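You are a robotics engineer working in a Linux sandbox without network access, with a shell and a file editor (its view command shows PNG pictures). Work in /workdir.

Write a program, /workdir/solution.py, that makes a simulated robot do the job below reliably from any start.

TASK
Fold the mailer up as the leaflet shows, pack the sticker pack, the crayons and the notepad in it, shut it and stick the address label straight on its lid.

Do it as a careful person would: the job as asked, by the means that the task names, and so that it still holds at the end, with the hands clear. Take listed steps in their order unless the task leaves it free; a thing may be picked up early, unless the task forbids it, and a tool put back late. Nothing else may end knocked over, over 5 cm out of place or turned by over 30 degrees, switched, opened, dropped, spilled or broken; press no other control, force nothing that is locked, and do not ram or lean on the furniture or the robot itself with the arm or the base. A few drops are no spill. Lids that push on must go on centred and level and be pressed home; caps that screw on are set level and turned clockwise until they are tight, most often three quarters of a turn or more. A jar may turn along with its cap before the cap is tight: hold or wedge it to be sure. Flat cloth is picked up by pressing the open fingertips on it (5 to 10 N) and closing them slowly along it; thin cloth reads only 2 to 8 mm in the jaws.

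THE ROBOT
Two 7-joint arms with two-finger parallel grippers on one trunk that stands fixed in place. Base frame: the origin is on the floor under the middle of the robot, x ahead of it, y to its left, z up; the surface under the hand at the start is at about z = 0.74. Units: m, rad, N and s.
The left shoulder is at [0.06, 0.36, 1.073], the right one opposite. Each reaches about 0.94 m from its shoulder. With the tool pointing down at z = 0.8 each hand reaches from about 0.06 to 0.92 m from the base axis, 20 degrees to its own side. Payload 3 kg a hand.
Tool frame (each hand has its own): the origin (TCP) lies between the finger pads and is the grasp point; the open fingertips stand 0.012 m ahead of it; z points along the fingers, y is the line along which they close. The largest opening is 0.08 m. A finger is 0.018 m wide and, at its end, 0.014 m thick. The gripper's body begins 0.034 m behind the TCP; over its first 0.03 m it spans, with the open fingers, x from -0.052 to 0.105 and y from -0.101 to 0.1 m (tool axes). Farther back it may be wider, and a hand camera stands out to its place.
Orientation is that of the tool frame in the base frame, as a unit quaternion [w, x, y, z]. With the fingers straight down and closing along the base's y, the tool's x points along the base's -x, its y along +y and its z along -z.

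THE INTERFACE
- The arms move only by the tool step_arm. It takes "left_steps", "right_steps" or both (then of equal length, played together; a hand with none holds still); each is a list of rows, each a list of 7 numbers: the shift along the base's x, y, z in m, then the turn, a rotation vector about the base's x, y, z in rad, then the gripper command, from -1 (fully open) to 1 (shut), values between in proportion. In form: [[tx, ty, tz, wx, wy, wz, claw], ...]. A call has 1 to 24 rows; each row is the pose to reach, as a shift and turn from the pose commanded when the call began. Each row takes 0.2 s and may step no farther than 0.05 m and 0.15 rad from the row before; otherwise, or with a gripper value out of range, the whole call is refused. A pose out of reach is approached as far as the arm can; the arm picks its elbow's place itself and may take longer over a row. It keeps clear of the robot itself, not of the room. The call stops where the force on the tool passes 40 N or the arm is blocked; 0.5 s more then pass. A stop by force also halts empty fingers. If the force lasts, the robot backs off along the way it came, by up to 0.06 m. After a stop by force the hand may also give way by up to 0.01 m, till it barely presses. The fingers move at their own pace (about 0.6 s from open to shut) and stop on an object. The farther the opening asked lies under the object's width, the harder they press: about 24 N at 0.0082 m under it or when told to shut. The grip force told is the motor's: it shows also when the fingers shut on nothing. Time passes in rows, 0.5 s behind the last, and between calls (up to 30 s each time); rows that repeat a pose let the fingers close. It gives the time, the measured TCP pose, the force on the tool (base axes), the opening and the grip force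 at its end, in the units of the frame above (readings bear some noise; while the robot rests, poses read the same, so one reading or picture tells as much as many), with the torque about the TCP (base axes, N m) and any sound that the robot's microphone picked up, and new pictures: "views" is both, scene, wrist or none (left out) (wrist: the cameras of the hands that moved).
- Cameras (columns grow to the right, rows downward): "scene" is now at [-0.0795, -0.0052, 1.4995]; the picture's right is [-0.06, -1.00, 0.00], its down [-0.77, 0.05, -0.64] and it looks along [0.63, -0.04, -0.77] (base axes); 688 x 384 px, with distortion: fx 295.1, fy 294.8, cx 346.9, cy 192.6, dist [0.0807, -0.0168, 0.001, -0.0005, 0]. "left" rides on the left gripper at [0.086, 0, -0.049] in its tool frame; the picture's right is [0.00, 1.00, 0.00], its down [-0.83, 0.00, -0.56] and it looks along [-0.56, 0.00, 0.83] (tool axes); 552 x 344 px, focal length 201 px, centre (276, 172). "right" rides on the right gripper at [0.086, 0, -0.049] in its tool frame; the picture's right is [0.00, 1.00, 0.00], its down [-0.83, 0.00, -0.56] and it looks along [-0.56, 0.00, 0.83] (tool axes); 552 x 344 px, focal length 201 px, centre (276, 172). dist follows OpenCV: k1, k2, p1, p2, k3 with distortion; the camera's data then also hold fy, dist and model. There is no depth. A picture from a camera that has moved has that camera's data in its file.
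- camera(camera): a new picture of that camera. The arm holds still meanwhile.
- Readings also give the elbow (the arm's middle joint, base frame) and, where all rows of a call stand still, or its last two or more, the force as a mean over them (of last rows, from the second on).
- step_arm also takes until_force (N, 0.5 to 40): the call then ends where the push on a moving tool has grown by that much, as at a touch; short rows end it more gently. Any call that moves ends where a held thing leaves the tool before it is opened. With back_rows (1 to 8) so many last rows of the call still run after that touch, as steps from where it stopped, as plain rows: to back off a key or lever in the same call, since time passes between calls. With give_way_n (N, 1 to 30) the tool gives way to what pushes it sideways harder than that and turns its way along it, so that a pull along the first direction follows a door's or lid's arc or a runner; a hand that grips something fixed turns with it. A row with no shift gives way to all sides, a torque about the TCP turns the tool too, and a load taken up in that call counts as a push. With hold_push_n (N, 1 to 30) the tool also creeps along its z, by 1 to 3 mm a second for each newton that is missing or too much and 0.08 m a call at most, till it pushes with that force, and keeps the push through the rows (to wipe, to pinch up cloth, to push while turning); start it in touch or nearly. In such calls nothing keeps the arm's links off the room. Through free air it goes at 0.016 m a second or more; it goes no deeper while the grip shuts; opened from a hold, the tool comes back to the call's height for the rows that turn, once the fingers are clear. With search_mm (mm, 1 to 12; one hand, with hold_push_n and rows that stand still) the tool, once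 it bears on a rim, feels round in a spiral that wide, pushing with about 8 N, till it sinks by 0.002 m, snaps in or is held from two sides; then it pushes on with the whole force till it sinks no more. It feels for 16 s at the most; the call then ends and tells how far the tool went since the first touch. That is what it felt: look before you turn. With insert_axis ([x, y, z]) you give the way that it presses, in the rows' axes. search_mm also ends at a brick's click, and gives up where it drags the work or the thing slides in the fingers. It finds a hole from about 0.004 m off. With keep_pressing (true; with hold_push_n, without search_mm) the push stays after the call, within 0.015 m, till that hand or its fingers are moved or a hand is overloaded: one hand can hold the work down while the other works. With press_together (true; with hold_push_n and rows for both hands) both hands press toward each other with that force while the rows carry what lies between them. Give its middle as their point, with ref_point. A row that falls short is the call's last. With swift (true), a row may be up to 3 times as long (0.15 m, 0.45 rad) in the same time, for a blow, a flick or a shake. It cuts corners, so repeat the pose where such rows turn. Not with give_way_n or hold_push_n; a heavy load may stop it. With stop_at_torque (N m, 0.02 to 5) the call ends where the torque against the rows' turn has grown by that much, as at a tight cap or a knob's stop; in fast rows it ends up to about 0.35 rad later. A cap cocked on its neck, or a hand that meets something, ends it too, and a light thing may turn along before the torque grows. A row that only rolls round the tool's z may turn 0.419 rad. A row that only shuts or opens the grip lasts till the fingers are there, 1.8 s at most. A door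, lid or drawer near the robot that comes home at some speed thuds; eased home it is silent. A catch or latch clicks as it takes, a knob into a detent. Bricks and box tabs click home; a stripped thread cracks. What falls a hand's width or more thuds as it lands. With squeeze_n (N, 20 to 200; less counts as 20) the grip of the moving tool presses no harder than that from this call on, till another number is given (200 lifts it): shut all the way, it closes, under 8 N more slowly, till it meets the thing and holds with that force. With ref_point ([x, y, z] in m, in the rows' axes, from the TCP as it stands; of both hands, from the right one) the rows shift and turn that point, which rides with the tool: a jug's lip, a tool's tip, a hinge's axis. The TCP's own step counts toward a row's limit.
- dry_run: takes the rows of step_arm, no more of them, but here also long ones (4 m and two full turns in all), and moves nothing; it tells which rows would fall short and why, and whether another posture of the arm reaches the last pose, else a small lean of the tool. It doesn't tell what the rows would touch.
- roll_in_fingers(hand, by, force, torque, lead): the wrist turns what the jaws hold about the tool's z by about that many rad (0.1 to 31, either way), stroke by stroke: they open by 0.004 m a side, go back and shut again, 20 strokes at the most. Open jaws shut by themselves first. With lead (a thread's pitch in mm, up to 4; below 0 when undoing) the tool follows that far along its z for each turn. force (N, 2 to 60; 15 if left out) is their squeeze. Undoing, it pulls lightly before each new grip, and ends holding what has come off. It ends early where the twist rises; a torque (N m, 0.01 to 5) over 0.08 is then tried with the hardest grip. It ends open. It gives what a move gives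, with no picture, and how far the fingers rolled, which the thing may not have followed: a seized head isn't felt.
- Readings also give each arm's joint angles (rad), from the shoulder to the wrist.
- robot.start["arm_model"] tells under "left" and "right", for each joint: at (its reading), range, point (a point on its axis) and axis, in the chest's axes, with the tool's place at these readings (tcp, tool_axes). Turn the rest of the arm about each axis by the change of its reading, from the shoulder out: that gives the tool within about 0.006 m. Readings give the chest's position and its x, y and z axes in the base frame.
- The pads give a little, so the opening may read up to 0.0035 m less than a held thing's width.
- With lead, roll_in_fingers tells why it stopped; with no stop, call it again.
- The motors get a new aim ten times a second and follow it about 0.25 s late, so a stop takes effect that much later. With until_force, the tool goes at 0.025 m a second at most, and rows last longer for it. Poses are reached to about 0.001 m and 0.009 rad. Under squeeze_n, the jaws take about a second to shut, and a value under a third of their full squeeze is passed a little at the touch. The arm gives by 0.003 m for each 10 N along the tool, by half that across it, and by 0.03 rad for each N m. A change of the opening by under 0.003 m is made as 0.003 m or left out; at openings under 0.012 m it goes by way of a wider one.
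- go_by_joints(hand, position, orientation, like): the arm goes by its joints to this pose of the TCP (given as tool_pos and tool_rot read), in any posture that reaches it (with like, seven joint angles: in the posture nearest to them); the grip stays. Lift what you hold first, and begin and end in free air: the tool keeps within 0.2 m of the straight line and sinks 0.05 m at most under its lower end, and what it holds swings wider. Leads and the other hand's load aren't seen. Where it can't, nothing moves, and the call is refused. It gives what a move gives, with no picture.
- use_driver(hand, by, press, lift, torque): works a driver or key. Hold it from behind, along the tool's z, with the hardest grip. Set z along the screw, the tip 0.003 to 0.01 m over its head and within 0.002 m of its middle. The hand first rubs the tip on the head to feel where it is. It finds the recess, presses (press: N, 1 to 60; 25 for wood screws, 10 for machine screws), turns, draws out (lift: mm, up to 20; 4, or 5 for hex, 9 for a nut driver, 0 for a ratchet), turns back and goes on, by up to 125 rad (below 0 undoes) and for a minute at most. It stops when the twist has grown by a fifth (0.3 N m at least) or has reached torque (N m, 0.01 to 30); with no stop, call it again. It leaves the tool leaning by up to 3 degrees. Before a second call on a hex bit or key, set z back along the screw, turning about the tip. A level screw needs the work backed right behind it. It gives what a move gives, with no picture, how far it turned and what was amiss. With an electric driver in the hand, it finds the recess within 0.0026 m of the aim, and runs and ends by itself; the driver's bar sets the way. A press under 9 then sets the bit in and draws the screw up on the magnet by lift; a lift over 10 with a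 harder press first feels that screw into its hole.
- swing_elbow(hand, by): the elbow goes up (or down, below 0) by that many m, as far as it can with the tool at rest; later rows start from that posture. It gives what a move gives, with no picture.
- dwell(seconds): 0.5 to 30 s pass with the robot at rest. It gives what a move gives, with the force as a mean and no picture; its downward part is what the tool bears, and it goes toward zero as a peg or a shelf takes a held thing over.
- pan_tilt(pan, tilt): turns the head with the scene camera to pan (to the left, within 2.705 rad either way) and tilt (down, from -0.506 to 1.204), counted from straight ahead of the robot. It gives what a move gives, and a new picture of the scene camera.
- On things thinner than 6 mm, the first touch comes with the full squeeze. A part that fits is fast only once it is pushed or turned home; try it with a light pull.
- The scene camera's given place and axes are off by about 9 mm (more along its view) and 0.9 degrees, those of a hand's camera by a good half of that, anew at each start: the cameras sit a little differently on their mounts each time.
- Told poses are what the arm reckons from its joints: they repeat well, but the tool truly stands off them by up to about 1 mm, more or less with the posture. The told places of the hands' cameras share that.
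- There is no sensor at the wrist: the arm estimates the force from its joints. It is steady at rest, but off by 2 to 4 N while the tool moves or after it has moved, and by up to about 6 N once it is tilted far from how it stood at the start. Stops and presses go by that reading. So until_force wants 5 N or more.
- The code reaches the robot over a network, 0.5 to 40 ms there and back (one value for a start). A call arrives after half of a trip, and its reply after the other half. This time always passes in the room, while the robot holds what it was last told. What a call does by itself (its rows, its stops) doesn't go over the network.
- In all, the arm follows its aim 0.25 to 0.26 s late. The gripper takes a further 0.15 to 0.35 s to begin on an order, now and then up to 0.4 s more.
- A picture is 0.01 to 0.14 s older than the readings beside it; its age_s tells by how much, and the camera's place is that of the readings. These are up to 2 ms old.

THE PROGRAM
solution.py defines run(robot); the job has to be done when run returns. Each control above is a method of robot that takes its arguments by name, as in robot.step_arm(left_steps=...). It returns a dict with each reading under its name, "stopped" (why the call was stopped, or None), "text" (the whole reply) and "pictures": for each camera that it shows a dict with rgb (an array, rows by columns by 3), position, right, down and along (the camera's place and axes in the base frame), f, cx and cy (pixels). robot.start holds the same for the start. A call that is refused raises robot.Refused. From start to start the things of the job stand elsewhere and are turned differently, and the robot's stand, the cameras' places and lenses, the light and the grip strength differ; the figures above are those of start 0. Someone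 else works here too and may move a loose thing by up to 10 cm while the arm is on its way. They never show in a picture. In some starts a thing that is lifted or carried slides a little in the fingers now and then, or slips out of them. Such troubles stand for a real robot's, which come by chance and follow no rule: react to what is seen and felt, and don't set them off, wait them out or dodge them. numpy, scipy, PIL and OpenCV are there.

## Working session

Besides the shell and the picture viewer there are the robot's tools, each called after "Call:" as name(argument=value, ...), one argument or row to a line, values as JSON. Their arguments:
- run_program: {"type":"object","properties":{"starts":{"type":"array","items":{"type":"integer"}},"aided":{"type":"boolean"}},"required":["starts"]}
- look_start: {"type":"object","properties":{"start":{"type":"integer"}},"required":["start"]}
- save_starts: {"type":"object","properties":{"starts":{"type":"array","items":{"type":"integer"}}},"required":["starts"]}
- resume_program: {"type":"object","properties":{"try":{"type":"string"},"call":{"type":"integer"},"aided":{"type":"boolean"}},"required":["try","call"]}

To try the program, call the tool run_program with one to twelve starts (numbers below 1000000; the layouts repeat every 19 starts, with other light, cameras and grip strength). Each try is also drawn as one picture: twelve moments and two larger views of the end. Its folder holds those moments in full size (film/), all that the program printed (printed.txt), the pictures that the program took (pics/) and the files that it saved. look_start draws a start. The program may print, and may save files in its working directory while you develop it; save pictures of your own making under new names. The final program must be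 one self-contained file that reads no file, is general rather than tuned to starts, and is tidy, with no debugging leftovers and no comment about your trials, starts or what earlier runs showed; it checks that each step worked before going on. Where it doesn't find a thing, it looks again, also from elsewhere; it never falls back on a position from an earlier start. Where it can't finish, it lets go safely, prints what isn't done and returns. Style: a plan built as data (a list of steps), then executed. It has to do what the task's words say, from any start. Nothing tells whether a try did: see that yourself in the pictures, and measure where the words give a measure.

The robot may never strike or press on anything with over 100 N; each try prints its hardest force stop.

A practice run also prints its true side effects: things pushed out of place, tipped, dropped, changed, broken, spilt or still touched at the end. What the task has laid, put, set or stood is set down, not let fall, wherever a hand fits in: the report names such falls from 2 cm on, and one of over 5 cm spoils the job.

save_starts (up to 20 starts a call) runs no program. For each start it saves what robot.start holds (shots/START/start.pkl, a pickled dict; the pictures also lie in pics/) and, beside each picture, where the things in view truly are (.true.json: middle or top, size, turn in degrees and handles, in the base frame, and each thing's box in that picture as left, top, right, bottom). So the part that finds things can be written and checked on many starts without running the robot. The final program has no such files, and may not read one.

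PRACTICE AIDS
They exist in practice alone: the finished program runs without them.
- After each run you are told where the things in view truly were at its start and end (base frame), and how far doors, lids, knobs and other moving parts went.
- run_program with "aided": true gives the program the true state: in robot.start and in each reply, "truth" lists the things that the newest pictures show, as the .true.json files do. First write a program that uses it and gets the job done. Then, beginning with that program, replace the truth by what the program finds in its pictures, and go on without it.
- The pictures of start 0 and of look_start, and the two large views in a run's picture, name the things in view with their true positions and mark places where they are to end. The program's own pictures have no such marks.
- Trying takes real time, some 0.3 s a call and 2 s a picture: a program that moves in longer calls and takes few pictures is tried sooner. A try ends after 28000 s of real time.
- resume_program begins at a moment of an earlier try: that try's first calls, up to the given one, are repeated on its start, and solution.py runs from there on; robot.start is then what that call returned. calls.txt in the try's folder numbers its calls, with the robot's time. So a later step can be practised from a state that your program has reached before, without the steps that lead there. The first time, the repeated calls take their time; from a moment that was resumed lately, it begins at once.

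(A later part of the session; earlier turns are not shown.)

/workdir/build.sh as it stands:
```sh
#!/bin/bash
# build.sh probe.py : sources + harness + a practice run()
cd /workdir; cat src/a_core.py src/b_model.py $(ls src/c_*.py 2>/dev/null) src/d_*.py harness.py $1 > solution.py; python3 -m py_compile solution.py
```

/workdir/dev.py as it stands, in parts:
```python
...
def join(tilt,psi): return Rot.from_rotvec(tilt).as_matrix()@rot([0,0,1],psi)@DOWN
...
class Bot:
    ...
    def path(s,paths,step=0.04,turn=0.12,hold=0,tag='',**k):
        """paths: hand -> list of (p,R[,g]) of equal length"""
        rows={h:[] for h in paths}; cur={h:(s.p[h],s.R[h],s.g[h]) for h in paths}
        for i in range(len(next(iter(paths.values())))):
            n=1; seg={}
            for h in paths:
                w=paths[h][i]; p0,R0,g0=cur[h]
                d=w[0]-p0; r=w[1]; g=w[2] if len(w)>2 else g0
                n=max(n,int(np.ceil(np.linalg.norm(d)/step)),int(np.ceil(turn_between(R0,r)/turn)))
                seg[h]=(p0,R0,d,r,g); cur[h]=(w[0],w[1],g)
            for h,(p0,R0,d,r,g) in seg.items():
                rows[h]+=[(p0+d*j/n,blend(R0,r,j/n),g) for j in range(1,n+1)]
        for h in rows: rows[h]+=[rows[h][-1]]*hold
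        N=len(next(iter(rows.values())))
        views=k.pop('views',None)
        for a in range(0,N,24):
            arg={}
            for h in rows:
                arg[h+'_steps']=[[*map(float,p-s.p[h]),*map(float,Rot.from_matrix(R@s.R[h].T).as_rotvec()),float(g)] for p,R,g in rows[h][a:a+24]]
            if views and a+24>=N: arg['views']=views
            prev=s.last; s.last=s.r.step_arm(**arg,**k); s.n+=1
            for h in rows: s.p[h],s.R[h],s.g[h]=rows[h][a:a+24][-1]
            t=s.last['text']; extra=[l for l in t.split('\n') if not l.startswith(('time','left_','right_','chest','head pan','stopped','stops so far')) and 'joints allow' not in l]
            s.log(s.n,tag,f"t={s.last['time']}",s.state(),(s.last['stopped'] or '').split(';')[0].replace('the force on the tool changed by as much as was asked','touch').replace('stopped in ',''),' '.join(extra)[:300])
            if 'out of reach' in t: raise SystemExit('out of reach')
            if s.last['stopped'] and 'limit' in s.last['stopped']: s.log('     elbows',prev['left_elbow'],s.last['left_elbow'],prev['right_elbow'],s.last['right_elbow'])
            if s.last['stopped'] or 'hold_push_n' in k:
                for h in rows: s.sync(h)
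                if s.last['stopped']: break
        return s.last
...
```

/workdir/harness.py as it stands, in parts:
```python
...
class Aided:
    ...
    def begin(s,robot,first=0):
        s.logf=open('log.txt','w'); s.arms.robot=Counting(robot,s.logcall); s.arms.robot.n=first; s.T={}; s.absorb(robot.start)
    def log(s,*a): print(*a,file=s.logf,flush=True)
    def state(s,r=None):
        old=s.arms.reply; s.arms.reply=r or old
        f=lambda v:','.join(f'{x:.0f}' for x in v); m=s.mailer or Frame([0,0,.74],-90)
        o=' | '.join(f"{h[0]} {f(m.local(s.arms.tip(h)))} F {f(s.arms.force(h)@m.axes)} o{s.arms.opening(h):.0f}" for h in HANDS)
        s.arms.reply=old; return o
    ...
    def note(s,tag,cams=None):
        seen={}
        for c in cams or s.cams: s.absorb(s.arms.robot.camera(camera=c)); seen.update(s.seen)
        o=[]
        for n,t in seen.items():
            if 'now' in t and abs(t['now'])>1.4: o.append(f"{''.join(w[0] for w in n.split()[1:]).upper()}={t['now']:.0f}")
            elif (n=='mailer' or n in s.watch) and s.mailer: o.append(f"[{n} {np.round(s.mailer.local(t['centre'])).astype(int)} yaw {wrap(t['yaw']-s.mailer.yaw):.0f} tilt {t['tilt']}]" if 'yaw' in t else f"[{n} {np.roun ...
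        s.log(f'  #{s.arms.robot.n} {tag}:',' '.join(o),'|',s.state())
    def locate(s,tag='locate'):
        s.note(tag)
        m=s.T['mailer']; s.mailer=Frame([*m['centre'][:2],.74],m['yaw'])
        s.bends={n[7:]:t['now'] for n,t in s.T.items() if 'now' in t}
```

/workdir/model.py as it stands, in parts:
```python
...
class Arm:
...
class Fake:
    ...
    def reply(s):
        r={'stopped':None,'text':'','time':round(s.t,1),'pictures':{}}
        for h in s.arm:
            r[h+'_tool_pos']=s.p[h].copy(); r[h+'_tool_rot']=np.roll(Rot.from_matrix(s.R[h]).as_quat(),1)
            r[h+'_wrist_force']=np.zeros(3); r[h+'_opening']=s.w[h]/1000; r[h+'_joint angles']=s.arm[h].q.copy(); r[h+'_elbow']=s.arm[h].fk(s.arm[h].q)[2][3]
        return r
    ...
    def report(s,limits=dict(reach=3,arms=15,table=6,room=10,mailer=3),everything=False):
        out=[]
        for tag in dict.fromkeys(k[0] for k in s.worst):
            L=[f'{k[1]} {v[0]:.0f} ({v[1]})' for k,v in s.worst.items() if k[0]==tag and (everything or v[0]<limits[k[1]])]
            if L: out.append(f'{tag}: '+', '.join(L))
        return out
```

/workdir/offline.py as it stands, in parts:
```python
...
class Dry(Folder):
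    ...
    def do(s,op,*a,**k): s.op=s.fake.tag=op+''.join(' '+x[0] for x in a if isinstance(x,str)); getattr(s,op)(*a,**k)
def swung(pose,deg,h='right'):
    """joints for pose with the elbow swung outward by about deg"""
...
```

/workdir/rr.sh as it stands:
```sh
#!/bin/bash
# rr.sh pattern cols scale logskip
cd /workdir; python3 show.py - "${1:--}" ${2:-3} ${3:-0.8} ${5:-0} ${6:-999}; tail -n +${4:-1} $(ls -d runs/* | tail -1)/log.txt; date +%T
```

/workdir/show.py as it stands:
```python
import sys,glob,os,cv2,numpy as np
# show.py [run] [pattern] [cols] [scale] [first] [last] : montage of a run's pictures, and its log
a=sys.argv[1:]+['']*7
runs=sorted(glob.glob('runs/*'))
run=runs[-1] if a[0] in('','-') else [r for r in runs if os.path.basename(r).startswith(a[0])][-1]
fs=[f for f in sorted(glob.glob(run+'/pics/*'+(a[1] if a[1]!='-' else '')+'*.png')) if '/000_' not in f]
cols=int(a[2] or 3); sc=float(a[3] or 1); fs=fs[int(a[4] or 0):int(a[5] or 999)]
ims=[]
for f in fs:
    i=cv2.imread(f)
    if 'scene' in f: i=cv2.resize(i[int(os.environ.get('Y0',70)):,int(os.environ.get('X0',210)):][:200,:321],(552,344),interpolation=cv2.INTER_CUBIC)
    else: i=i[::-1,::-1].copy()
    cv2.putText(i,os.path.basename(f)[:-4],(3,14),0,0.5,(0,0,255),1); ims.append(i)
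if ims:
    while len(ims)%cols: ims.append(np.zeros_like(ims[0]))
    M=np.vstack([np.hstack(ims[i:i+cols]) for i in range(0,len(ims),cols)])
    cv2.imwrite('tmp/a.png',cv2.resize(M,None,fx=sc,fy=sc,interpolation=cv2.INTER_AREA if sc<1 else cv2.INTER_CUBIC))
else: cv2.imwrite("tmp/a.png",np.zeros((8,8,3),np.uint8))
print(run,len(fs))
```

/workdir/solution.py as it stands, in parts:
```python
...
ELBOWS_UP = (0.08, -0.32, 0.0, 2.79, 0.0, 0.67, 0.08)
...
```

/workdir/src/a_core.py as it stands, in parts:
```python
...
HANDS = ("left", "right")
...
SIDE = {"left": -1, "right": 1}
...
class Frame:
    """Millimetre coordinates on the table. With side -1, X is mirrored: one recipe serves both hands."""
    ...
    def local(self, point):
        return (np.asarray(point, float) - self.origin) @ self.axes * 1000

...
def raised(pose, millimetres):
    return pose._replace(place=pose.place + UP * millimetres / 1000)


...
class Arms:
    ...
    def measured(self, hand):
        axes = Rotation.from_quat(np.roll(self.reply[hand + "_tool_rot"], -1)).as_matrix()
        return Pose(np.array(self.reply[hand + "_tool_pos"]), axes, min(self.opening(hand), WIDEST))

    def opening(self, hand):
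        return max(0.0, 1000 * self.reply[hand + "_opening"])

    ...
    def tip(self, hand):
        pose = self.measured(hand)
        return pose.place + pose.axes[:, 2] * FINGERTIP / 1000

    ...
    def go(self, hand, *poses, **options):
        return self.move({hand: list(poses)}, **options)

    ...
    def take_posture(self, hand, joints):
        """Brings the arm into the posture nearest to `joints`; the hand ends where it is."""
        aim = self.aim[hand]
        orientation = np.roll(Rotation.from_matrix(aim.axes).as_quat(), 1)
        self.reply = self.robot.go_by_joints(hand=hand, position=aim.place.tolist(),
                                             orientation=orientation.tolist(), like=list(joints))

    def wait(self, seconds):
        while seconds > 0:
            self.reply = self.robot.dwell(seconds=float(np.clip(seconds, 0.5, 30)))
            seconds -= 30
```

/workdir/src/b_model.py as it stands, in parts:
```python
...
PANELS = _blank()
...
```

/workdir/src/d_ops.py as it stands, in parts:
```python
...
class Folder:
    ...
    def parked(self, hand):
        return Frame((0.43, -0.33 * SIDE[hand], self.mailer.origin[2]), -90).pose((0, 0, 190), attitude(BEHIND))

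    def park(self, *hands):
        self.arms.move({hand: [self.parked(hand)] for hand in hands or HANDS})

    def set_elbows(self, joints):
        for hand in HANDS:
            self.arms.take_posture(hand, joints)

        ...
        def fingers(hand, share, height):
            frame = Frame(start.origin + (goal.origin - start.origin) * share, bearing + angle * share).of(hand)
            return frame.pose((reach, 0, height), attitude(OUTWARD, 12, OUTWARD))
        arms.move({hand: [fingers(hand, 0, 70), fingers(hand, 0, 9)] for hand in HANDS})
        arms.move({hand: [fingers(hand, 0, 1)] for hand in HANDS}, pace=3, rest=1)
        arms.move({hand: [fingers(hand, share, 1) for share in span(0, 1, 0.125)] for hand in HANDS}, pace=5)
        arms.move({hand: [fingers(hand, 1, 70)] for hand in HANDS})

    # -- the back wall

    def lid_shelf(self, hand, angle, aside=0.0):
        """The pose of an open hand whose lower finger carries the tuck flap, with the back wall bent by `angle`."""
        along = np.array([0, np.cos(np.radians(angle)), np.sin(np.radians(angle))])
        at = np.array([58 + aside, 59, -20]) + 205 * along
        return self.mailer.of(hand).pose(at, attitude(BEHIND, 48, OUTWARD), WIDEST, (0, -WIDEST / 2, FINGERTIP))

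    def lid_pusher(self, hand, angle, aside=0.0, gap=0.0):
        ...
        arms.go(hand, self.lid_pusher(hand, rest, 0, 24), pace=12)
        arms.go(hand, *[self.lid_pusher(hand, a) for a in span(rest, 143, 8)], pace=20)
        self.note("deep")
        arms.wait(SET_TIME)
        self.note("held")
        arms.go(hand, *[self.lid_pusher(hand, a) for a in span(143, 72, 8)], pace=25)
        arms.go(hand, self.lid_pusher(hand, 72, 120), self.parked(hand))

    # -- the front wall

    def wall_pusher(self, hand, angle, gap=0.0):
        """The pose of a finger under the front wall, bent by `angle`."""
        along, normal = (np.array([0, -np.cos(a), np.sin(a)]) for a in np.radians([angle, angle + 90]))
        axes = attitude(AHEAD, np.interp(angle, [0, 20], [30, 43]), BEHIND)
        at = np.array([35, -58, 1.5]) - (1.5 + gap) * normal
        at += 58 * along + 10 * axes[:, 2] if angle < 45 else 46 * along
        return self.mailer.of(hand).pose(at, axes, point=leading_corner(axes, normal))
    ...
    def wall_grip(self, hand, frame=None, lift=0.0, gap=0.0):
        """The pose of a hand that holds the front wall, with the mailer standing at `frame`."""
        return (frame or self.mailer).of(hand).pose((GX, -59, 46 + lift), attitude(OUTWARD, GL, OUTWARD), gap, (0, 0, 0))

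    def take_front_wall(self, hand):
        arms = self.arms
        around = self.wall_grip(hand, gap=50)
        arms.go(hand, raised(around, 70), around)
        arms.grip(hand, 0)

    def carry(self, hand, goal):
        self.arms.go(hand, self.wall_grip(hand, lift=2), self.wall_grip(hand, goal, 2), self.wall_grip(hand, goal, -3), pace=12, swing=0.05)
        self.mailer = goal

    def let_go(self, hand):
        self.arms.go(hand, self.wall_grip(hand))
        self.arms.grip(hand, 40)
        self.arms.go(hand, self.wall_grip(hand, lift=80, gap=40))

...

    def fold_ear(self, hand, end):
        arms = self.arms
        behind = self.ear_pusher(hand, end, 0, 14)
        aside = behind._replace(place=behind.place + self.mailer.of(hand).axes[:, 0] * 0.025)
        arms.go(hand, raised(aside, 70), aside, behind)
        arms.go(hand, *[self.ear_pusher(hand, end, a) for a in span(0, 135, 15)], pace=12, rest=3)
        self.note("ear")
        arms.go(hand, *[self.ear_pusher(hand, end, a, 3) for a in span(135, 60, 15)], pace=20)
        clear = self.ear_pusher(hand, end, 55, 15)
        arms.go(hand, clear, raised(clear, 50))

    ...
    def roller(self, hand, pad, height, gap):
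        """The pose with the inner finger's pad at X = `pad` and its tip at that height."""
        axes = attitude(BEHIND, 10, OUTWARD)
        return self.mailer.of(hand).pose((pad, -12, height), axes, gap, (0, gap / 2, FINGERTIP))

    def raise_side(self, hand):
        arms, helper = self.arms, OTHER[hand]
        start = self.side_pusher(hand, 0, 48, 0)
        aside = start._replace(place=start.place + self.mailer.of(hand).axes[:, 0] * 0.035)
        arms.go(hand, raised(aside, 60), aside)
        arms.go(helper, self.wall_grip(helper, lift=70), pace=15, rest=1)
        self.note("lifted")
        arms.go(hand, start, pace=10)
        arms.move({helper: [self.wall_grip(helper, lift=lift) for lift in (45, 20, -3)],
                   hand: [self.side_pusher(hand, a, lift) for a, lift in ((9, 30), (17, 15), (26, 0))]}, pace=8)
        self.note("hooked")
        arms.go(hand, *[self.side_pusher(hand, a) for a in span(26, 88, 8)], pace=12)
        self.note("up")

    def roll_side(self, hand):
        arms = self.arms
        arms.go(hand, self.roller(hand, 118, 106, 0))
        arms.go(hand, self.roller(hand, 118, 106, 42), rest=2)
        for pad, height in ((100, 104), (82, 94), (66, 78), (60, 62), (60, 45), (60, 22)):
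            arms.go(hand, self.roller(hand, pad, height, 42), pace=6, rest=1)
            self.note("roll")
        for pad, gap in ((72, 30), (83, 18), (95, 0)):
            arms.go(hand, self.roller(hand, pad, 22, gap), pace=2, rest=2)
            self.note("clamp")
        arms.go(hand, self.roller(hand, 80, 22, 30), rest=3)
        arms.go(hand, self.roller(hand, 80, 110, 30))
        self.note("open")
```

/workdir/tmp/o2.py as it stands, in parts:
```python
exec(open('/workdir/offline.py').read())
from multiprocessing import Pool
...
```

```bash
cd /workdir && cat > tmp/t.py <<'E'
exec(open('offline.py').read())
print(model.Arm('left').lim, model.Arm('right').lim)
WORK=(-0.71,0.44,1.32,2.53,-0.65,0.48,1.14); HOLD=(-0.9,0.5,1.36,2.72,-0.95,0.37,-0.25)
for y,work,hold in ((-.08,'left','right'),(0.01,'right','left')):
    d=Dry(0); d.mailer=Frame([.42,y,.74],-90); d.bends={'front wall':90,'back wall':76}
    d.do('park'); d.do('set_elbows',ELBOWS_UP); d.fake.worst={}
    d.arms.go(hold,raised(d.wall_grip(hold,gap=50),70)); d.arms.take_posture(hold,HOLD)
    d.do('take_front_wall',hold)
    d.arms.go(work,raised(d.roller(work,170,106,0),30)); d.arms.take_posture(work,WORK)
    d.hide=tuple(n for n in PANELS if n.startswith(work) and 'wing' not in n)
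    d.do('fold_ear',work,-1); d.do('fold_ear',work,1); d.do('raise_side',work); d.do('roll_side',work)
    r=d.fake.reply()
    print(work,np.round(r['left_elbow'],2),np.round(r['right_elbow'],2),np.round(r['left_joint angles'],2),np.round(r['right_joint angles'],2)); print('   '+'\n   '.join(d.fake.report(everything=True)))
E
python3 tmp/t.py
```

```text
[[-2.86234  2.86234]
 [-1.72788  1.72788]
 [-2.86234  2.86234]
 [ 0.10472  3.03687]
 [-2.86234  2.86234]
 [-0.57596  3.12414]
 [-3.64774  2.07694]] [[-2.86234  2.86234]
 [-1.72788  1.72788]
 [-2.86234  2.86234]
 [ 0.10472  3.03687]
 [-2.86234  2.86234]
 [-0.57596  3.12414]
 [-3.64774  2.07694]]
left [0.25 0.36 1.34] [ 0.26 -0.41  1.33] [-0.4   0.44  1.05  2.48 -0.63  0.4   1.16] [-0.54  0.46  0.74  2.73 -1.26  0.1  -0.18]
   set_elbows: reach 8 (r j4), arms 294 (bar/bar), table 46 (r slab), room 108 (r slab/stand), mailer 2 (r slab/m front wall)
   take_front_wall r: reach 12 (r j4), arms 124 (slab/box), table 72 (r cam), room 115 (r slab/stand), mailer 19 (r slab/m front wall)
   fold_ear l: reach 18 (l j4), arms 13 (slab/box), table 13 (l cam), room 5 (l cam/tray), mailer 2 (l box/m left lid wing)
   fold_ear l>ear: reach 28 (l j4), arms 16 (slab/box), table 13 (l cam), room 30 (l slab/tray), mailer 8 (l box/m left lid wing)
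   raise_side l: reach 11 (r j4), arms 204 (slab/box), table 27 (l cam), room 26 (l elbow/wall), mailer 32 (r slab/m front wall)
   raise_side l>lifted: reach 11 (r j4), arms 232 (box/box), table 27 (l cam), room 45 (l slab/tray), mailer 16 (r slab/m front wall)
   raise_side l>hooked: reach 24 (l j4), arms 75 (slab/box), table 32 (l cam), room 48 (l slab/tray), mailer 48 (l slab/m left lid wing)
   roll_side l: reach 27 (l j4), arms 75 (slab/box), table 128 (l slab), room 145 (l slab/tray), mailer 56 (l box/m left lid wing)
   roll_side l>roll: reach 29 (l j4), arms 26 (slab/box), table 46 (l slab), room 110 (l slab/tray), mailer 26 (l slab/m front wall)
   roll_side l>clamp: reach 32 (l j4), arms 36 (slab/box), table 47 (l slab), room 107 (l slab/tray), mailer 26 (l slab/m front wall)
right [0.28 0.38 1.32] [ 0.21 -0.39  1.36] [-0.33  0.52  0.73  2.62 -1.21  0.15 -0.04] [-0.69  0.34  1.2   2.63 -0.52  0.34  0.96]
   set_elbows: reach 11 (l j4), arms 246 (bar/bar), table 71 (l slab), room 103 (l slab/tray), mailer 24 (l slab/m front wall)
   take_front_wall l: reach 13 (r j4), arms 119 (box/slab), table 72 (l cam), room 95 (l slab/tray), mailer 19 (l slab/m front wall)
   fold_ear r: reach 11 (r j4), arms 14 (box/slab), table 13 (r cam), room 62 (r cam/feeder), mailer 2 (r box/m right lid wing)
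   fold_ear r>ear: reach 20 (r j4), arms 16 (box/slab), table 13 (r cam), room 86 (r cap/feeder), mailer 8 (r box/m right lid wing)
   raise_side r: reach 14 (r j4), arms 204 (box/slab), table 27 (r cam), room 60 (r cam/feeder), mailer 32 (l slab/m front wall)
   raise_side r>lifted: reach 18 (l j4), arms 232 (box/box), table 27 (r cam), room 61 (r cam/feeder), mailer 16 (l slab/m front wall)
   raise_side r>hooked: reach 17 (r j4), arms 75 (box/slab), table 32 (r cam), room 67 (r cam/feeder), mailer 48 (r slab/m right lid wing)
   roll_side r: reach 19 (r j4), arms 75 (box/slab), table 128 (r slab), room 162 (r slab/feeder), mailer 56 (r box/m right lid wing)
   roll_side r>roll: reach 21 (r j4), arms 26 (box/slab), table 46 (r slab), room 143 (r cam/stand), mailer 26 (r slab/m front wall)
   roll_side r>clamp: reach 23 (r j4), arms 36 (box/slab), table 47 (r slab), room 144 (r cam/stand), mailer 26 (r slab/m front wall)
```

```bash
cd /workdir && python3 - <<'E'
s=open('harness.py').read()
s=s.replace("""o{s.arms.opening(h):.0f}" for h in HANDS)""","""o{s.arms.opening(h):.0f} e{100*abs(s.arms.reply[h+'_elbow'][1]):.0f}" for h in HANDS)""")
open('harness.py','w').write(s)
E
cat > tmp/p.py <<'E'
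class J(Aided,Folder): pass
WORK=(-0.58,0.27,1.23,2.56,-0.29,0.4,0.89); HOLD=(-0.9,0.5,1.36,2.72,-0.95,0.37,-0.25)
def run(robot):
    j=J(robot); j.begin(robot,98); a=j.arms; j.quiet=False
    j.set_elbows(ELBOWS_UP)
    j.locate('EARS')
    a.go('right',raised(j.wall_grip('right',gap=50),70)); a.take_posture('right',HOLD)
    j.take_front_wall('right'); j.note('pinched')
    j.carry('right',Frame([.42,-.08,.74],-90)); j.note('carried')
    a.go('left',raised(j.roller('left',170,106,0),30)); a.take_posture('left',WORK)
    j.fold_ear('left',-1); j.fold_ear('left',1); j.note('ears')
    j.raise_side('left'); j.roll_side('left')
    j.let_go('right'); j.park(); j.locate('END')
E
./build.sh tmp/p.py
```

```text
(no output)
```

Call:
resume_program(
  try="030_start0",
  call=98,
  aided=true,
)

```text
start 0: the program crashed; ended at 193 s after 7 calls; force stops 0; side effects: none; picture: runs/032_start0/film.png
truly, at the start (base frame, m): mailer middle [0.471, -0.109, 0.741], turned -103.0 degrees; sticker pack middle [0.639, 0.254, 0.752], turned -17.0 degrees; mailer inside top [0.475, -0.11, 0.743], turned -103.0 degrees; crayons middle [0.662, 0.329, 0.753], turned -15.0 degrees; notepad middle [0.616, 0.176, 0.752], turned -18.0 degrees; address label middle [0.531, -0.439, 0.815], turned -89.0 degrees; order tray middle [0.64, 0.255, 0.745], turned -17.0 degrees; mailer left inner wall middle [0.516, 0.078, 0.741], turned to 0.0 degrees (shut 90.0, open 0.0); mailer right wall top middle [0.434, -0.264, 0.741], turned to 0.0 degrees (shut 90.0, open 0.0); mailer right outer wall middle [0.441, -0.233, 0.741], turned to -0.0 degrees (shut 90.0, open 0.0); mailer right back ear middle [0.527, -0.247, 0.741], turned to 0.0 degrees (shut 90.0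, open 0.0); mailer right inner wall middle [0.426, -0.295, 0.741], turned to 0.0 degrees (shut 90.0, open 0.0); mailer left wall top middle [0.508, 0.047, 0.741], turned to 0.0 degrees (shut 90.0, open 0.0); mailer right front ear middle [0.358, -0.206, 0.741], turned to -0.0 degrees (shut 90.0, open 0.0); mailer right lid wing middle [0.616, -0.255, 0.741], turned to 0.0 degrees (shut 90.0, open 0.0); label feeder middle [0.572, -0.438, 0.777], turned -89.0 degrees
truly, at the end (base frame, m): mailer middle [0.379, -0.079, 0.742], turned -94.0 degrees; sticker pack middle [0.64, 0.252, 0.752], turned -17.0 degrees; mailer inside top [0.383, -0.079, 0.743], turned -94.0 degrees; crayons middle [0.662, 0.328, 0.753], turned -15.0 degrees; notepad middle [0.613, 0.167, 0.752], turned -19.0 degrees; mailer right front ear middle [0.307, -0.196, 0.769], turned to -1.0 degrees (shut 90.0, open 0.0); mailer front wall middle [0.315, -0.075, 0.77], turned to 81.1 degrees (shut 90.0, open 0.0); mailer right outer wall middle [0.371, -0.206, 0.742], turned to 0.0 degrees (shut 90.0, open 0.0); mailer right lid wing middle [0.451, -0.192, 0.856], turned to 1.0 degrees (shut 90.0, open 0.0); mailer right wall top middle [0.369, -0.238, 0.742], turned to -0.3 degrees (shut 90.0, open 0.0); mailer right back ear middle [0.436, -0.204, 0.769], turned to -1.1 degrees (shut 90.0, open 0.0); mailer lid middle [0.458, -0.084, 0.855], turned to 1.2 degrees (shut 90.0, open 0.0); mailer back wall middle [0.443, -0.083, 0.77], turned to 79.2 degrees (shut 90.0, open 0.0); mailer right inner wall middle [0.367, -0.27, 0.742], turned to 0.3 degrees (shut 90.0, open 0.0); mailer tuck flap middle [0.471, -0.085, 0.937], turned to 0.0 degrees (shut 90.0, open 0.0); mailer left front ear middle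 [0.323, 0.046, 0.769], turned to -1.1 degrees (shut 90.0, open 0.0)
truly, parts that move: mailer left inner wall turns from 90 (shut) to 0 (open) degrees: 0 at the start, 0 to 0 on the way, -0 at the end; mailer right wall top turns from 90 (shut) to 0 (open) degrees: 0 at the start, -0.3 to 0 on the way, -0.3 at the end; mailer right outer wall turns from 90 (shut) to 0 (open) degrees: -0 at the start, -0 to -0 on the way, 0 at the end; mailer right back ear turns from 90 (shut) to 0 (open) degrees: 0 at the start, -1.1 to 0 on the way, -1.1 at the end; mailer right inner wall turns from 90 (shut) to 0 (open) degrees: 0 at the start, 0 to 0.3 on the way, 0.3 at the end; mailer left wall top turns from 90 (shut) to 0 (open) degrees: 0 at the start, 0 to 0 on the way, 0 at the end; mailer right front ear turns from 90 (shut) to 0 (open) degrees: -0 at the start, -1 to -0 on the way, -1 at the end; mailer right lid wing turns from 90 (shut) to 0 (open) degrees: 0 at the start, 0 to 1 on the way, 1 at the end
Traceback (most recent call last):
  File "solution.py", line 500, in run
    a.go('right',raised(j.wall_grip('right',gap=50),70)); a.take_posture('right',HOLD)
                                                          ~~~~~~~~~~~~~~^^^^^^^^^^^^^^
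  File "solution.py", line 179, in take_posture
    self.reply = self.robot.go_by_joints(hand=hand, position=aim.place.tolist(),
                 ~~~~~~~~~~~~~~~~~~~~~~~^^^^^^^^^^^^^^^^^^^^^^^^^^^^^^^^^^^^^^^^
  File "solution.py", line 462, in g
    r=f(**a); s.n+=1; s._log(k,a,r); return r
Refused: it found no way there; nothing moved
```

```bash
cd /workdir && ./rr.sh scene 5 0.55
```

```text
runs/032_start0 1
99 t=188 l -330,430,190 F -1,0,0 o0 e36 | r 330,430,190 F 0,0,0 o0 e55  
100 t=190 l -330,430,190 F -2,1,1 o0 e36 | r 330,430,189 F 1,1,-1 o0 e36  
  #103 EARS:  | l -330,430,190 F -2,1,1 o0 e36 | r 330,430,189 F 1,1,-1 o0 e36
104 t=193 l -411,22,190 F -2,1,1 o0 e36 | r 76,-59,104 F 1,1,-0 o50 e35  
11:57:00
```

View /workdir/tmp/a.png

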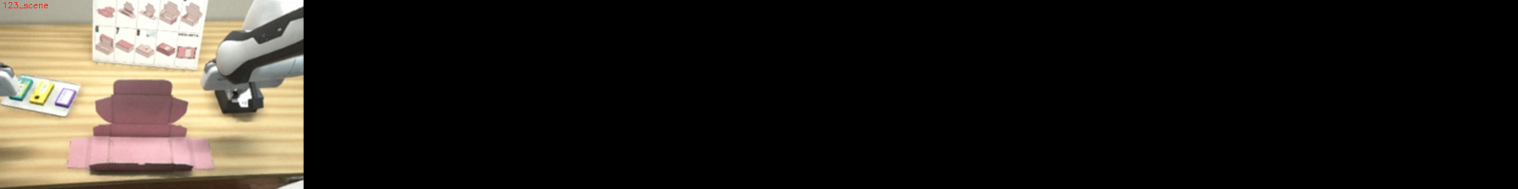

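```bash
cd /workdir && cat > tmp/t.py <<'E'
exec(open('offline.py').read())
for y,work,hold in ((-.08,'left','right'),(0.01,'right','left')):
  for sl,sr in ((5,10),(5,20),(10,20),(10,30),(15,30)):
    d=Dry(0); d.mailer=Frame([.42,y,.74],-90); d.bends={'front wall':90,'back wall':76}
    d.do('park'); d.do('set_elbows',ELBOWS_UP)
    Q={h:swung(d.parked(h),s,h)[0] for h,s in (('left',sl),('right',sr))}
    for h in HANDS: d.arms.take_posture(h,Q[h])
    d.fake.worst={}
    d.do('take_front_wall',hold)
    d.hide=tuple(n for n in PANELS if n.startswith(work) and 'wing' not in n)
    d.do('fold_ear',work,-1); d.do('fold_ear',work,1); d.do('raise_side',work); d.do('roll_side',work)
    r=d.fake.reply()
    print(work,sl,sr,np.round(Q['left'],2),np.round(Q['right'],2),np.round(r['left_elbow'],2),np.round(r['right_elbow'],2)); print('   '+'\n   '.join(d.fake.report(dict(reach=3,arms=15,table=6,room=100,mailer=0))))
E
python3 tmp/t.py | sed -E 's/,? ?room [0-9]+ \([lr] [a-z0-9]+\/(tray|feeder|stand)\)//' | grep -v ': *$'
```

```text
left 5 10 [ 0.31 -0.32 -0.24  2.79 -0.12  0.67  0.17] [ 0.53 -0.35 -0.48  2.78 -0.25  0.69  0.27] [0.17 0.27 1.37] [ 0.1  -0.18  1.34]
   fold_ear l: arms -39 (bar/cap)
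   fold_ear l>ear: arms -36 (bar/cap)
   raise_side l>hooked: arms 12 (slab/bar)
   roll_side l: arms 12 (slab/bar)
   roll_side l>roll: arms 11 (slab/bar)
   roll_side l>clamp: arms -2 (slab/bar)
left 5 20 [ 0.31 -0.32 -0.24  2.79 -0.12  0.67  0.17] [ 0.86 -0.45 -0.85  2.77 -0.5   0.75  0.44] [0.17 0.27 1.37] [ 0.24 -0.37  1.34]
   take_front_wall r: reach 0 (r j1)
   fold_ear l: arms 13 (slab/box)
   raise_side l>lifted: reach 0 (r j1)
left 10 20 [ 0.53 -0.35 -0.49  2.78 -0.26  0.69  0.27] [ 0.86 -0.45 -0.85  2.77 -0.5   0.75  0.44] [0.16 0.26 1.37] [ 0.24 -0.37  1.34]
   take_front_wall r: reach 0 (r j1)
   fold_ear l: arms 13 (slab/box)
   raise_side l>lifted: reach 0 (r j1)
left 10 30 [ 0.53 -0.35 -0.49  2.78 -0.26  0.69  0.27] [ 1.06 -0.58 -1.06  2.75 -0.7   0.84  0.59] [0.16 0.26 1.37] [ 0.26 -0.42  1.32]
   fold_ear l: arms 13 (slab/box)
left 15 30 [ 0.71 -0.39 -0.69  2.78 -0.38  0.71  0.36] [ 1.06 -0.58 -1.06  2.75 -0.7   0.84  0.59] [0.15 0.25 1.37] [ 0.26 -0.42  1.32]
   fold_ear l: arms 13 (slab/box)
right 5 10 [ 0.31 -0.32 -0.24  2.79 -0.12  0.67  0.17] [ 0.53 -0.35 -0.48  2.78 -0.25  0.69  0.27] [0.16 0.22 1.35] [ 0.15 -0.29  1.38]
   fold_ear r: arms -45 (bar/bar)
   fold_ear r>ear: arms -45 (bar/bar)
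   roll_side r>roll: arms -33 (bar/bar)
   roll_side r>clamp: arms -27 (bar/bar)
right 5 20 [ 0.31 -0.32 -0.24  2.79 -0.12  0.67  0.17] [ 0.86 -0.45 -0.85  2.77 -0.5   0.75  0.44] [0.16 0.22 1.35] [ 0.14 -0.28  1.38]
   fold_ear r: arms -53 (bar/bar)
   fold_ear r>ear: arms -53 (bar/bar)
   roll_side r>roll: arms -44 (bar/bar)
   roll_side r>clamp: arms -35 (bar/bar)
right 10 20 [ 0.53 -0.35 -0.49  2.78 -0.26  0.69  0.27] [ 0.86 -0.45 -0.85  2.77 -0.5   0.75  0.44] [0.14 0.19 1.34] [ 0.14 -0.28  1.38]
   fold_ear r: arms -55 (bar/bar)
   fold_ear r>ear: arms -56 (bar/bar)
   roll_side r>roll: arms -51 (bar/bar)
   roll_side r>clamp: arms -42 (bar/bar)
right 10 30 [ 0.53 -0.35 -0.49  2.78 -0.26  0.69  0.27] [ 1.06 -0.58 -1.06  2.75 -0.7   0.84  0.59] [0.14 0.19 1.34] [ 0.25 -0.46  1.32]
   fold_ear r: arms 14 (box/slab)
right 15 30 [ 0.71 -0.39 -0.69  2.78 -0.38  0.71  0.36] [ 1.06 -0.58 -1.06  2.75 -0.7   0.84  0.59] [0.1  0.17 1.33] [ 0.25 -0.46  1.32]
   fold_ear r: arms 14 (box/slab)
```

```bash
cd /workdir && cat > tmp/p.py <<'E'
class J(Aided,Folder): pass
def swing(j,h):
    r=j.arms.reply; S=np.array([.06,-.36*SIDE[h],1.073]); E=np.array(r[h+'_elbow']); p=j.arms.measured(h); W=p.place-.207*p.axes[:,2]
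    j.log('    ',h,np.round(E,3),np.round(r[h+'_joint angles'],2),np.round(j.mailer.local(j.arms.tip(h))))
def run(robot):
    j=J(robot); j.begin(robot,98); a=j.arms; j.quiet=False
    j.set_elbows(ELBOWS_UP)
    j.mailer=Frame([.42,-.08,.74],-90)
    for h,p in (('right',raised(j.wall_grip('right',gap=50),90)),('left',raised(j.roller('left',170,106,0),30))):
        a.go(h,p); swing(j,h)
        for by in (-.01,-.02,-.02,.1,-.03,.1):
            try: a.reply=a.robot.swing_elbow(hand=h,by=by); swing(j,h)
            except robot.Refused as e: j.log('refused',e)
        j.park(h); swing(j,h)
        for by in (-.02,.1):
            try: a.reply=a.robot.swing_elbow(hand=h,by=by); swing(j,h)
            except robot.Refused as e: j.log('refused',e)
E
./build.sh tmp/p.py
```

```text
(no output)
```

Call:
resume_program(
  try="030_start0",
  call=98,
  aided=true,
)

```text
start 0: the program ran to its end; ended at 223 s after 22 calls; force stops 0; side effects: none; picture: runs/033_start0/film.png
truly, at the start (base frame, m): mailer middle [0.471, -0.109, 0.741], turned -103.0 degrees; sticker pack middle [0.639, 0.254, 0.752], turned -17.0 degrees; mailer inside top [0.475, -0.11, 0.743], turned -103.0 degrees; crayons middle [0.662, 0.329, 0.753], turned -15.0 degrees; notepad middle [0.616, 0.176, 0.752], turned -18.0 degrees; address label middle [0.531, -0.439, 0.815], turned -89.0 degrees; order tray middle [0.64, 0.255, 0.745], turned -17.0 degrees; mailer left inner wall middle [0.516, 0.078, 0.741], turned to 0.0 degrees (shut 90.0, open 0.0); mailer right wall top middle [0.434, -0.264, 0.741], turned to 0.0 degrees (shut 90.0, open 0.0); mailer right outer wall middle [0.441, -0.233, 0.741], turned to -0.0 degrees (shut 90.0, open 0.0); mailer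 right back ear middle [0.527, -0.247, 0.741], turned to 0.0 degrees (shut 90.0, open 0.0); mailer right inner wall middle [0.426, -0.295, 0.741], turned to 0.0 degrees (shut 90.0, open 0.0); mailer left wall top middle [0.508, 0.047, 0.741], turned to 0.0 degrees (shut 90.0, open 0.0); mailer right front ear middle [0.358, -0.206, 0.741], turned to -0.0 degrees (shut 90.0, open 0.0); mailer right lid wing middle [0.616, -0.255, 0.741], turned to 0.0 degrees (shut 90.0, open 0.0); label feeder middle [0.572, -0.438, 0.777], turned -89.0 degrees
truly, at the end (base frame, m): mailer middle [0.379, -0.078, 0.742], turned -93.0 degrees; sticker pack middle [0.64, 0.252, 0.752], turned -17.0 degrees; mailer inside top [0.383, -0.078, 0.743], turned -93.0 degrees; crayons middle [0.662, 0.328, 0.753], turned -15.0 degrees; notepad middle [0.613, 0.167, 0.752], turned -19.0 degrees; address label middle [0.531, -0.439, 0.815], turned -89.0 degrees; mailer right lid wing middle [0.453, -0.191, 0.856], turned to 1.0 degrees (shut 90.0, open 0.0); mailer right back ear middle [0.437, -0.203, 0.769], turned to -1.1 degrees (shut 90.0, open 0.0); mailer right inner wall middle [0.368, -0.27, 0.742], turned to 0.3 degrees (shut 90.0, open 0.0); mailer right wall top middle [0.37, -0.238, 0.742], turned to -0.3 degrees (shut 90.0, open 0.0); mailer right outer wall middle [0.372, -0.206, 0.742], turned to 0.0 degrees (shut 90.0, open 0.0); label feeder middle [0.572, -0.438, 0.777], turned -89.0 degrees; mailer tuck flap middle [0.474, -0.084, 0.936], turned to 0.0 degrees (shut 90.0, open 0.0); mailer right front ear middle [0.308, -0.195, 0.769], turned to -1.0 degrees (shut 90.0, open 0.0); mailer lid middle [0.459, -0.083, 0.855], turned to 1.1 degrees (shut 90.0, open 0.0);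 mailer left inner wall middle [0.39, 0.113, 0.742], turned to -0.0 degrees (shut 90.0, open 0.0)
truly, parts that move: mailer left inner wall turns from 90 (shut) to 0 (open) degrees: 0 at the start, 0 to 0 on the way, -0 at the end; mailer right wall top turns from 90 (shut) to 0 (open) degrees: 0 at the start, -0.3 to 0 on the way, -0.3 at the end; mailer right outer wall turns from 90 (shut) to 0 (open) degrees: -0 at the start, -0 to -0 on the way, 0 at the end; mailer right back ear turns from 90 (shut) to 0 (open) degrees: 0 at the start, -1.1 to 0 on the way, -1.1 at the end; mailer right inner wall turns from 90 (shut) to 0 (open) degrees: 0 at the start, 0 to 0.3 on the way, 0.3 at the end; mailer left wall top turns from 90 (shut) to 0 (open) degrees: 0 at the start, 0 to 0.3 on the way, 0.3 at the end; mailer right front ear turns from 90 (shut) to 0 (open) degrees: -0 at the start, -1 to -0 on the way, -1 at the end; mailer right lid wing turns from 90 (shut) to 0 (open) degrees: 0 at the start, 0 to 1 on the way, 1 at the end
```

```bash
cd /workdir && ./rr.sh scene 5 0.55 | sed -E 's/l -?[0-9]+,.* e[0-9]+ \| r .* e[0-9]+//'
```

```text
runs/033_start0 0
99 t=188   
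100 t=190   
101 t=193   
     right [ 0.093 -0.347  1.398] [ 0.78 -0.15 -0.18  2.9   0.48  0.31 -1.43] [ 76. -59. 124.]
102 t=195   
     right [ 0.12  -0.395  1.392] [ 1.39 -0.23 -0.91  2.92 -0.    0.27 -1.09] [ 75. -59. 124.]
103 t=196   
     right [ 0.148 -0.45   1.374] [ 1.65 -0.38 -1.32  2.89 -0.56  0.33 -0.7 ] [ 76. -59. 124.]
104 t=197   
     right [ 0.161 -0.482  1.359] [ 1.72 -0.48 -1.43  2.86 -0.79  0.39 -0.54] [ 76. -59. 124.]
105 t=199   right hand out of reach, approached as far as the arm can: row 1
     right [ 0.116 -0.389  1.393] [ 1.33 -0.22 -0.84  2.91  0.08  0.28 -1.14] [ 76. -59. 125.]
106 t=201   
     right [ 0.154 -0.466  1.367] [ 1.69 -0.43 -1.38  2.88 -0.67  0.36 -0.62] [ 76. -59. 124.]
107 t=202   right hand out of reach, approached as far as the arm can: row 1
     right [ 0.119 -0.395  1.392] [ 1.38 -0.23 -0.9   2.92  0.01  0.28 -1.1 ] [ 76. -59. 125.]
108 t=205   
     right [ 0.045 -0.414  1.395] [ 0.53 -0.35 -0.49  2.78 -0.26  0.7   0.27] [250.  10. 190.]
109 t=206   
     right [ 0.051 -0.472  1.38 ] [ 0.89 -0.46 -0.88  2.76 -0.52  0.76  0.46] [250.  10. 190.]
110 t=208   right hand out of reach, approached as far as the arm can: row 1
     right [ 0.045 -0.418  1.394] [ 0.56 -0.36 -0.52  2.78 -0.28  0.7   0.28] [250.  10. 190.]
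111 t=210   
     left [0.126 0.309 1.389] [0.41 0.   0.25 2.66 0.36 0.39 0.33] [-170.  -12.  136.]
112 t=213   
     left [0.164 0.365 1.383] [-0.97  0.19  1.54  2.67 -0.15  0.37  0.7 ] [-169.  -12.  137.]
113 t=214   
     left [0.196 0.415 1.365] [-0.98  0.37  1.48  2.64 -0.55  0.43  0.98] [-170.  -11.  136.]
114 t=215   
     left [0.214 0.444 1.349] [-0.99  0.48  1.47  2.62 -0.74  0.5   1.12] [-170.  -11.  136.]
115 t=216   left hand out of reach, approached as far as the arm can: row 1
     left [0.16  0.359 1.384] [-0.96  0.18  1.54  2.67 -0.08  0.37  0.64] [-170.  -12.  136.]
116 t=218   
     left [0.208 0.435 1.355] [-0.99  0.45  1.48  2.63 -0.68  0.47  1.08] [-170.  -12.  136.]
117 t=219   left hand out of reach, approached as far as the arm can: row 1
     left [0.171 0.376 1.38 ] [-0.97  0.23  1.53  2.67 -0.22  0.38  0.75] [-170.  -12.  136.]
118 t=221   
     left [0.055 0.528 1.353] [-2.05  0.61  2.04  2.74 -0.74  0.86  0.61] [-410.    9.  190.]
119 t=222   
     left [0.059 0.549 1.34 ] [-1.99  0.68  1.98  2.73 -0.82  0.91  0.67] [-410.   10.  190.]
120 t=223   left hand out of reach, approached as far as the arm can: row 1
     left [0.044 0.415 1.395] [-2.61  0.35  2.65  2.78 -0.26  0.69  0.26] [-410.   10.  190.]
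11:59:19
```

```bash
cd /workdir && python3 - <<'E'
s=open('src/a_core.py').read()
s=s.replace('''    def wait(self, seconds):''','''    def spread_elbow(self, hand, drop):
        """Swings the elbow outward, `drop` mm down from its highest place, which takes the wrist aside."""
        self.robot.swing_elbow(hand=hand, by=0.1)
        self.reply = self.robot.swing_elbow(hand=hand, by=-drop / 1000)

    def wait(self, seconds):''')
open('src/a_core.py','w').write(s)
E
cat > tmp/p.py <<'E'
class J(Aided,Folder): pass
def run(robot):
    j=J(robot); j.begin(robot,98); a=j.arms; j.quiet=False
    j.set_elbows(ELBOWS_UP)
    j.locate('EARS')
    j.take_front_wall('right'); j.note('pinched')
    j.carry('right',Frame([.42,-.08,.74],-90)); a.spread_elbow('right',25); j.note('carried')
    a.go('left',raised(j.roller('left',170,106,0),30)); a.spread_elbow('left',5)
    j.quiet=True
    j.fold_ear('left',-1); j.fold_ear('left',1); j.note('ears')
    j.quiet=False
    j.raise_side('left'); j.roll_side('left')
    j.let_go('right'); j.park(); j.locate('END')
E
./build.sh tmp/p.py
```

```text
(no output)
```

Call:
resume_program(
  try="030_start0",
  call=98,
  aided=true,
)

```text
start 0: the program crashed; ended at 250 s after 73 calls; force stops 1, the hardest at 48 N; side effects: mailer front is still touched; mailer left front ear is still touched; picture: runs/034_start0/film.png
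truly, at the start (base frame, m): mailer middle [0.471, -0.109, 0.741], turned -103.0 degrees; sticker pack middle [0.639, 0.254, 0.752], turned -17.0 degrees; mailer inside top [0.475, -0.11, 0.743], turned -103.0 degrees; crayons middle [0.662, 0.329, 0.753], turned -15.0 degrees; notepad middle [0.616, 0.176, 0.752], turned -18.0 degrees; address label middle [0.531, -0.439, 0.815], turned -89.0 degrees; order tray middle [0.64, 0.255, 0.745], turned -17.0 degrees; mailer left inner wall middle [0.516, 0.078, 0.741], turned to 0.0 degrees (shut 90.0, open 0.0); mailer right wall top middle [0.434, -0.264, 0.741], turned to 0.0 degrees (shut 90.0, open 0.0); mailer right outer wall middle [0.441, -0.233, 0.741], turned to -0.0 degrees (shut 90.0, open 0.0); mailer right back ear middle [0.527, -0.247, 0.741], turned to 0.0 degrees (shut 90.0, open 0.0); mailer right inner wall middle [0.426, -0.295, 0.741], turned to 0.0 degrees (shut 90.0, open 0.0); mailer left wall top middle [0.508, 0.047, 0.741], turned to 0.0 degrees (shut 90.0, open 0.0); mailer right front ear middle [0.358, -0.206, 0.741], turned to -0.0 degrees (shut 90.0, open 0.0); mailer right lid wing middle [0.616, -0.255, 0.741], turned to 0.0 degrees (shut 90.0, open 0.0); label feeder middle [0.572, -0.438, 0.777], turned -89.0 degrees
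truly, at the end (base frame, m): mailer middle [0.419, -0.083, 0.742], turned -90.0 degrees; mailer inside top [0.423, -0.083, 0.743], turned -90.0 degrees; crayons middle [0.662, 0.328, 0.753], turned -15.0 degrees; mailer left front ear middle [0.386, 0.021, 0.768], turned to 70.7 degrees (shut 90.0, open 0.0); mailer right front ear middle [0.36, -0.203, 0.769], turned to -0.9 degrees (shut 90.0, open 0.0); mailer left back ear middle [0.466, 0.023, 0.776], turned to 64.8 degrees (shut 90.0, open 0.0); mailer left outer wall middle [0.42, 0.045, 0.742], turned to 0.2 degrees (shut 90.0, open 0.0); mailer front wall middle [0.361, -0.082, 0.77], turned to 92.2 degrees (shut 90.0, open 0.0); mailer right outer wall middle [0.418, -0.21, 0.742], turned to 0.8 degrees (shut 90.0, open 0.0); mailer left wall top middle [0.42, 0.077, 0.743], turned to 19.2 degrees (shut 90.0, open 0.0); mailer right wall top middle [0.418, -0.242, 0.742], turned to -0.3 degrees (shut 90.0, open 0.0); mailer back wall middle [0.488, -0.083, 0.769], turned to 69.8 degrees (shut 90.0, open 0.0); mailer left inner wall middle [0.42, 0.107, 0.753], turned to -1.2 degrees (shut 90.0, open 0.0); mailer right back ear middle [0.487, -0.204, 0.767], turned to -1.0 degrees (shut 90.0, open 0.0); mailer right inner wall middle [0.418, -0.274, 0.743], turned to 0.3 degrees (shut 90.0, open 0.0); mailer lid middle [0.517, -0.083, 0.85], turned to 0.4 degrees (shut 90.0, open 0.0)
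truly, parts that move: mailer left inner wall turns from 90 (shut) to 0 (open) degrees: 0 at the start, -1.2 to 14.2 on the way, -1.2 at the end; mailer right wall top turns from 90 (shut) to 0 (open) degrees: 0 at the start, -0.3 to 0 on the way, -0.3 at the end; mailer right outer wall turns from 90 (shut) to 0 (open) degrees: -0 at the start, -0 to 0.9 on the way, 0.8 at the end; mailer right back ear turns from 90 (shut) to 0 (open) degrees: 0 at the start, -1.1 to 0 on the way, -1 at the end; mailer right inner wall turns from 90 (shut) to 0 (open) degrees: 0 at the start, 0 to 0.3 on the way, 0.3 at the end; mailer left wall top turns from 90 (shut) to 0 (open) degrees: 0 at the start, 0 to 19.2 on the way, 19.2 at the end; mailer right front ear turns from 90 (shut) to 0 (open) degrees: -0 at the start, -1 to -0 on the way, -0.9 at the end; mailer right lid wing turns from 90 (shut) to 0 (open) degrees: 0 at the start, 0 to 1 on the way, 1 at the end
Traceback (most recent call last):
  File "solution.py", line 510, in run
    j.raise_side('left'); j.roll_side('left')
                          ~~~~~~~~~~~^^^^^^^^
  File "solution.py", line 452, in roll_side
    arms.go(hand, self.roller(hand, pad, height, 42), pace=6, rest=1)
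    ~~~~~~~^^^^^^^^^^^^^^^^^^^^^^^^^^^^^^^^^^^^^^^^^^^^^^^^^^^^^^^^^^
  File "solution.py", line 168, in go
    return self.move({hand: list(poses)}, **options)
           ~~~~~~~~~^^^^^^^^^^^^^^^^^^^^^^^^^^^^^^^^
  File "solution.py", line 159, in move
    raise Trouble("a move was stopped: " + self.reply["stopped"])
<run_path>.Trouble: a move was stopped: stopped in row 3 (left hand): the force on the tool passed its limit at 48 N (the readings are from after the stop); the commanded pose is now the measured one
```

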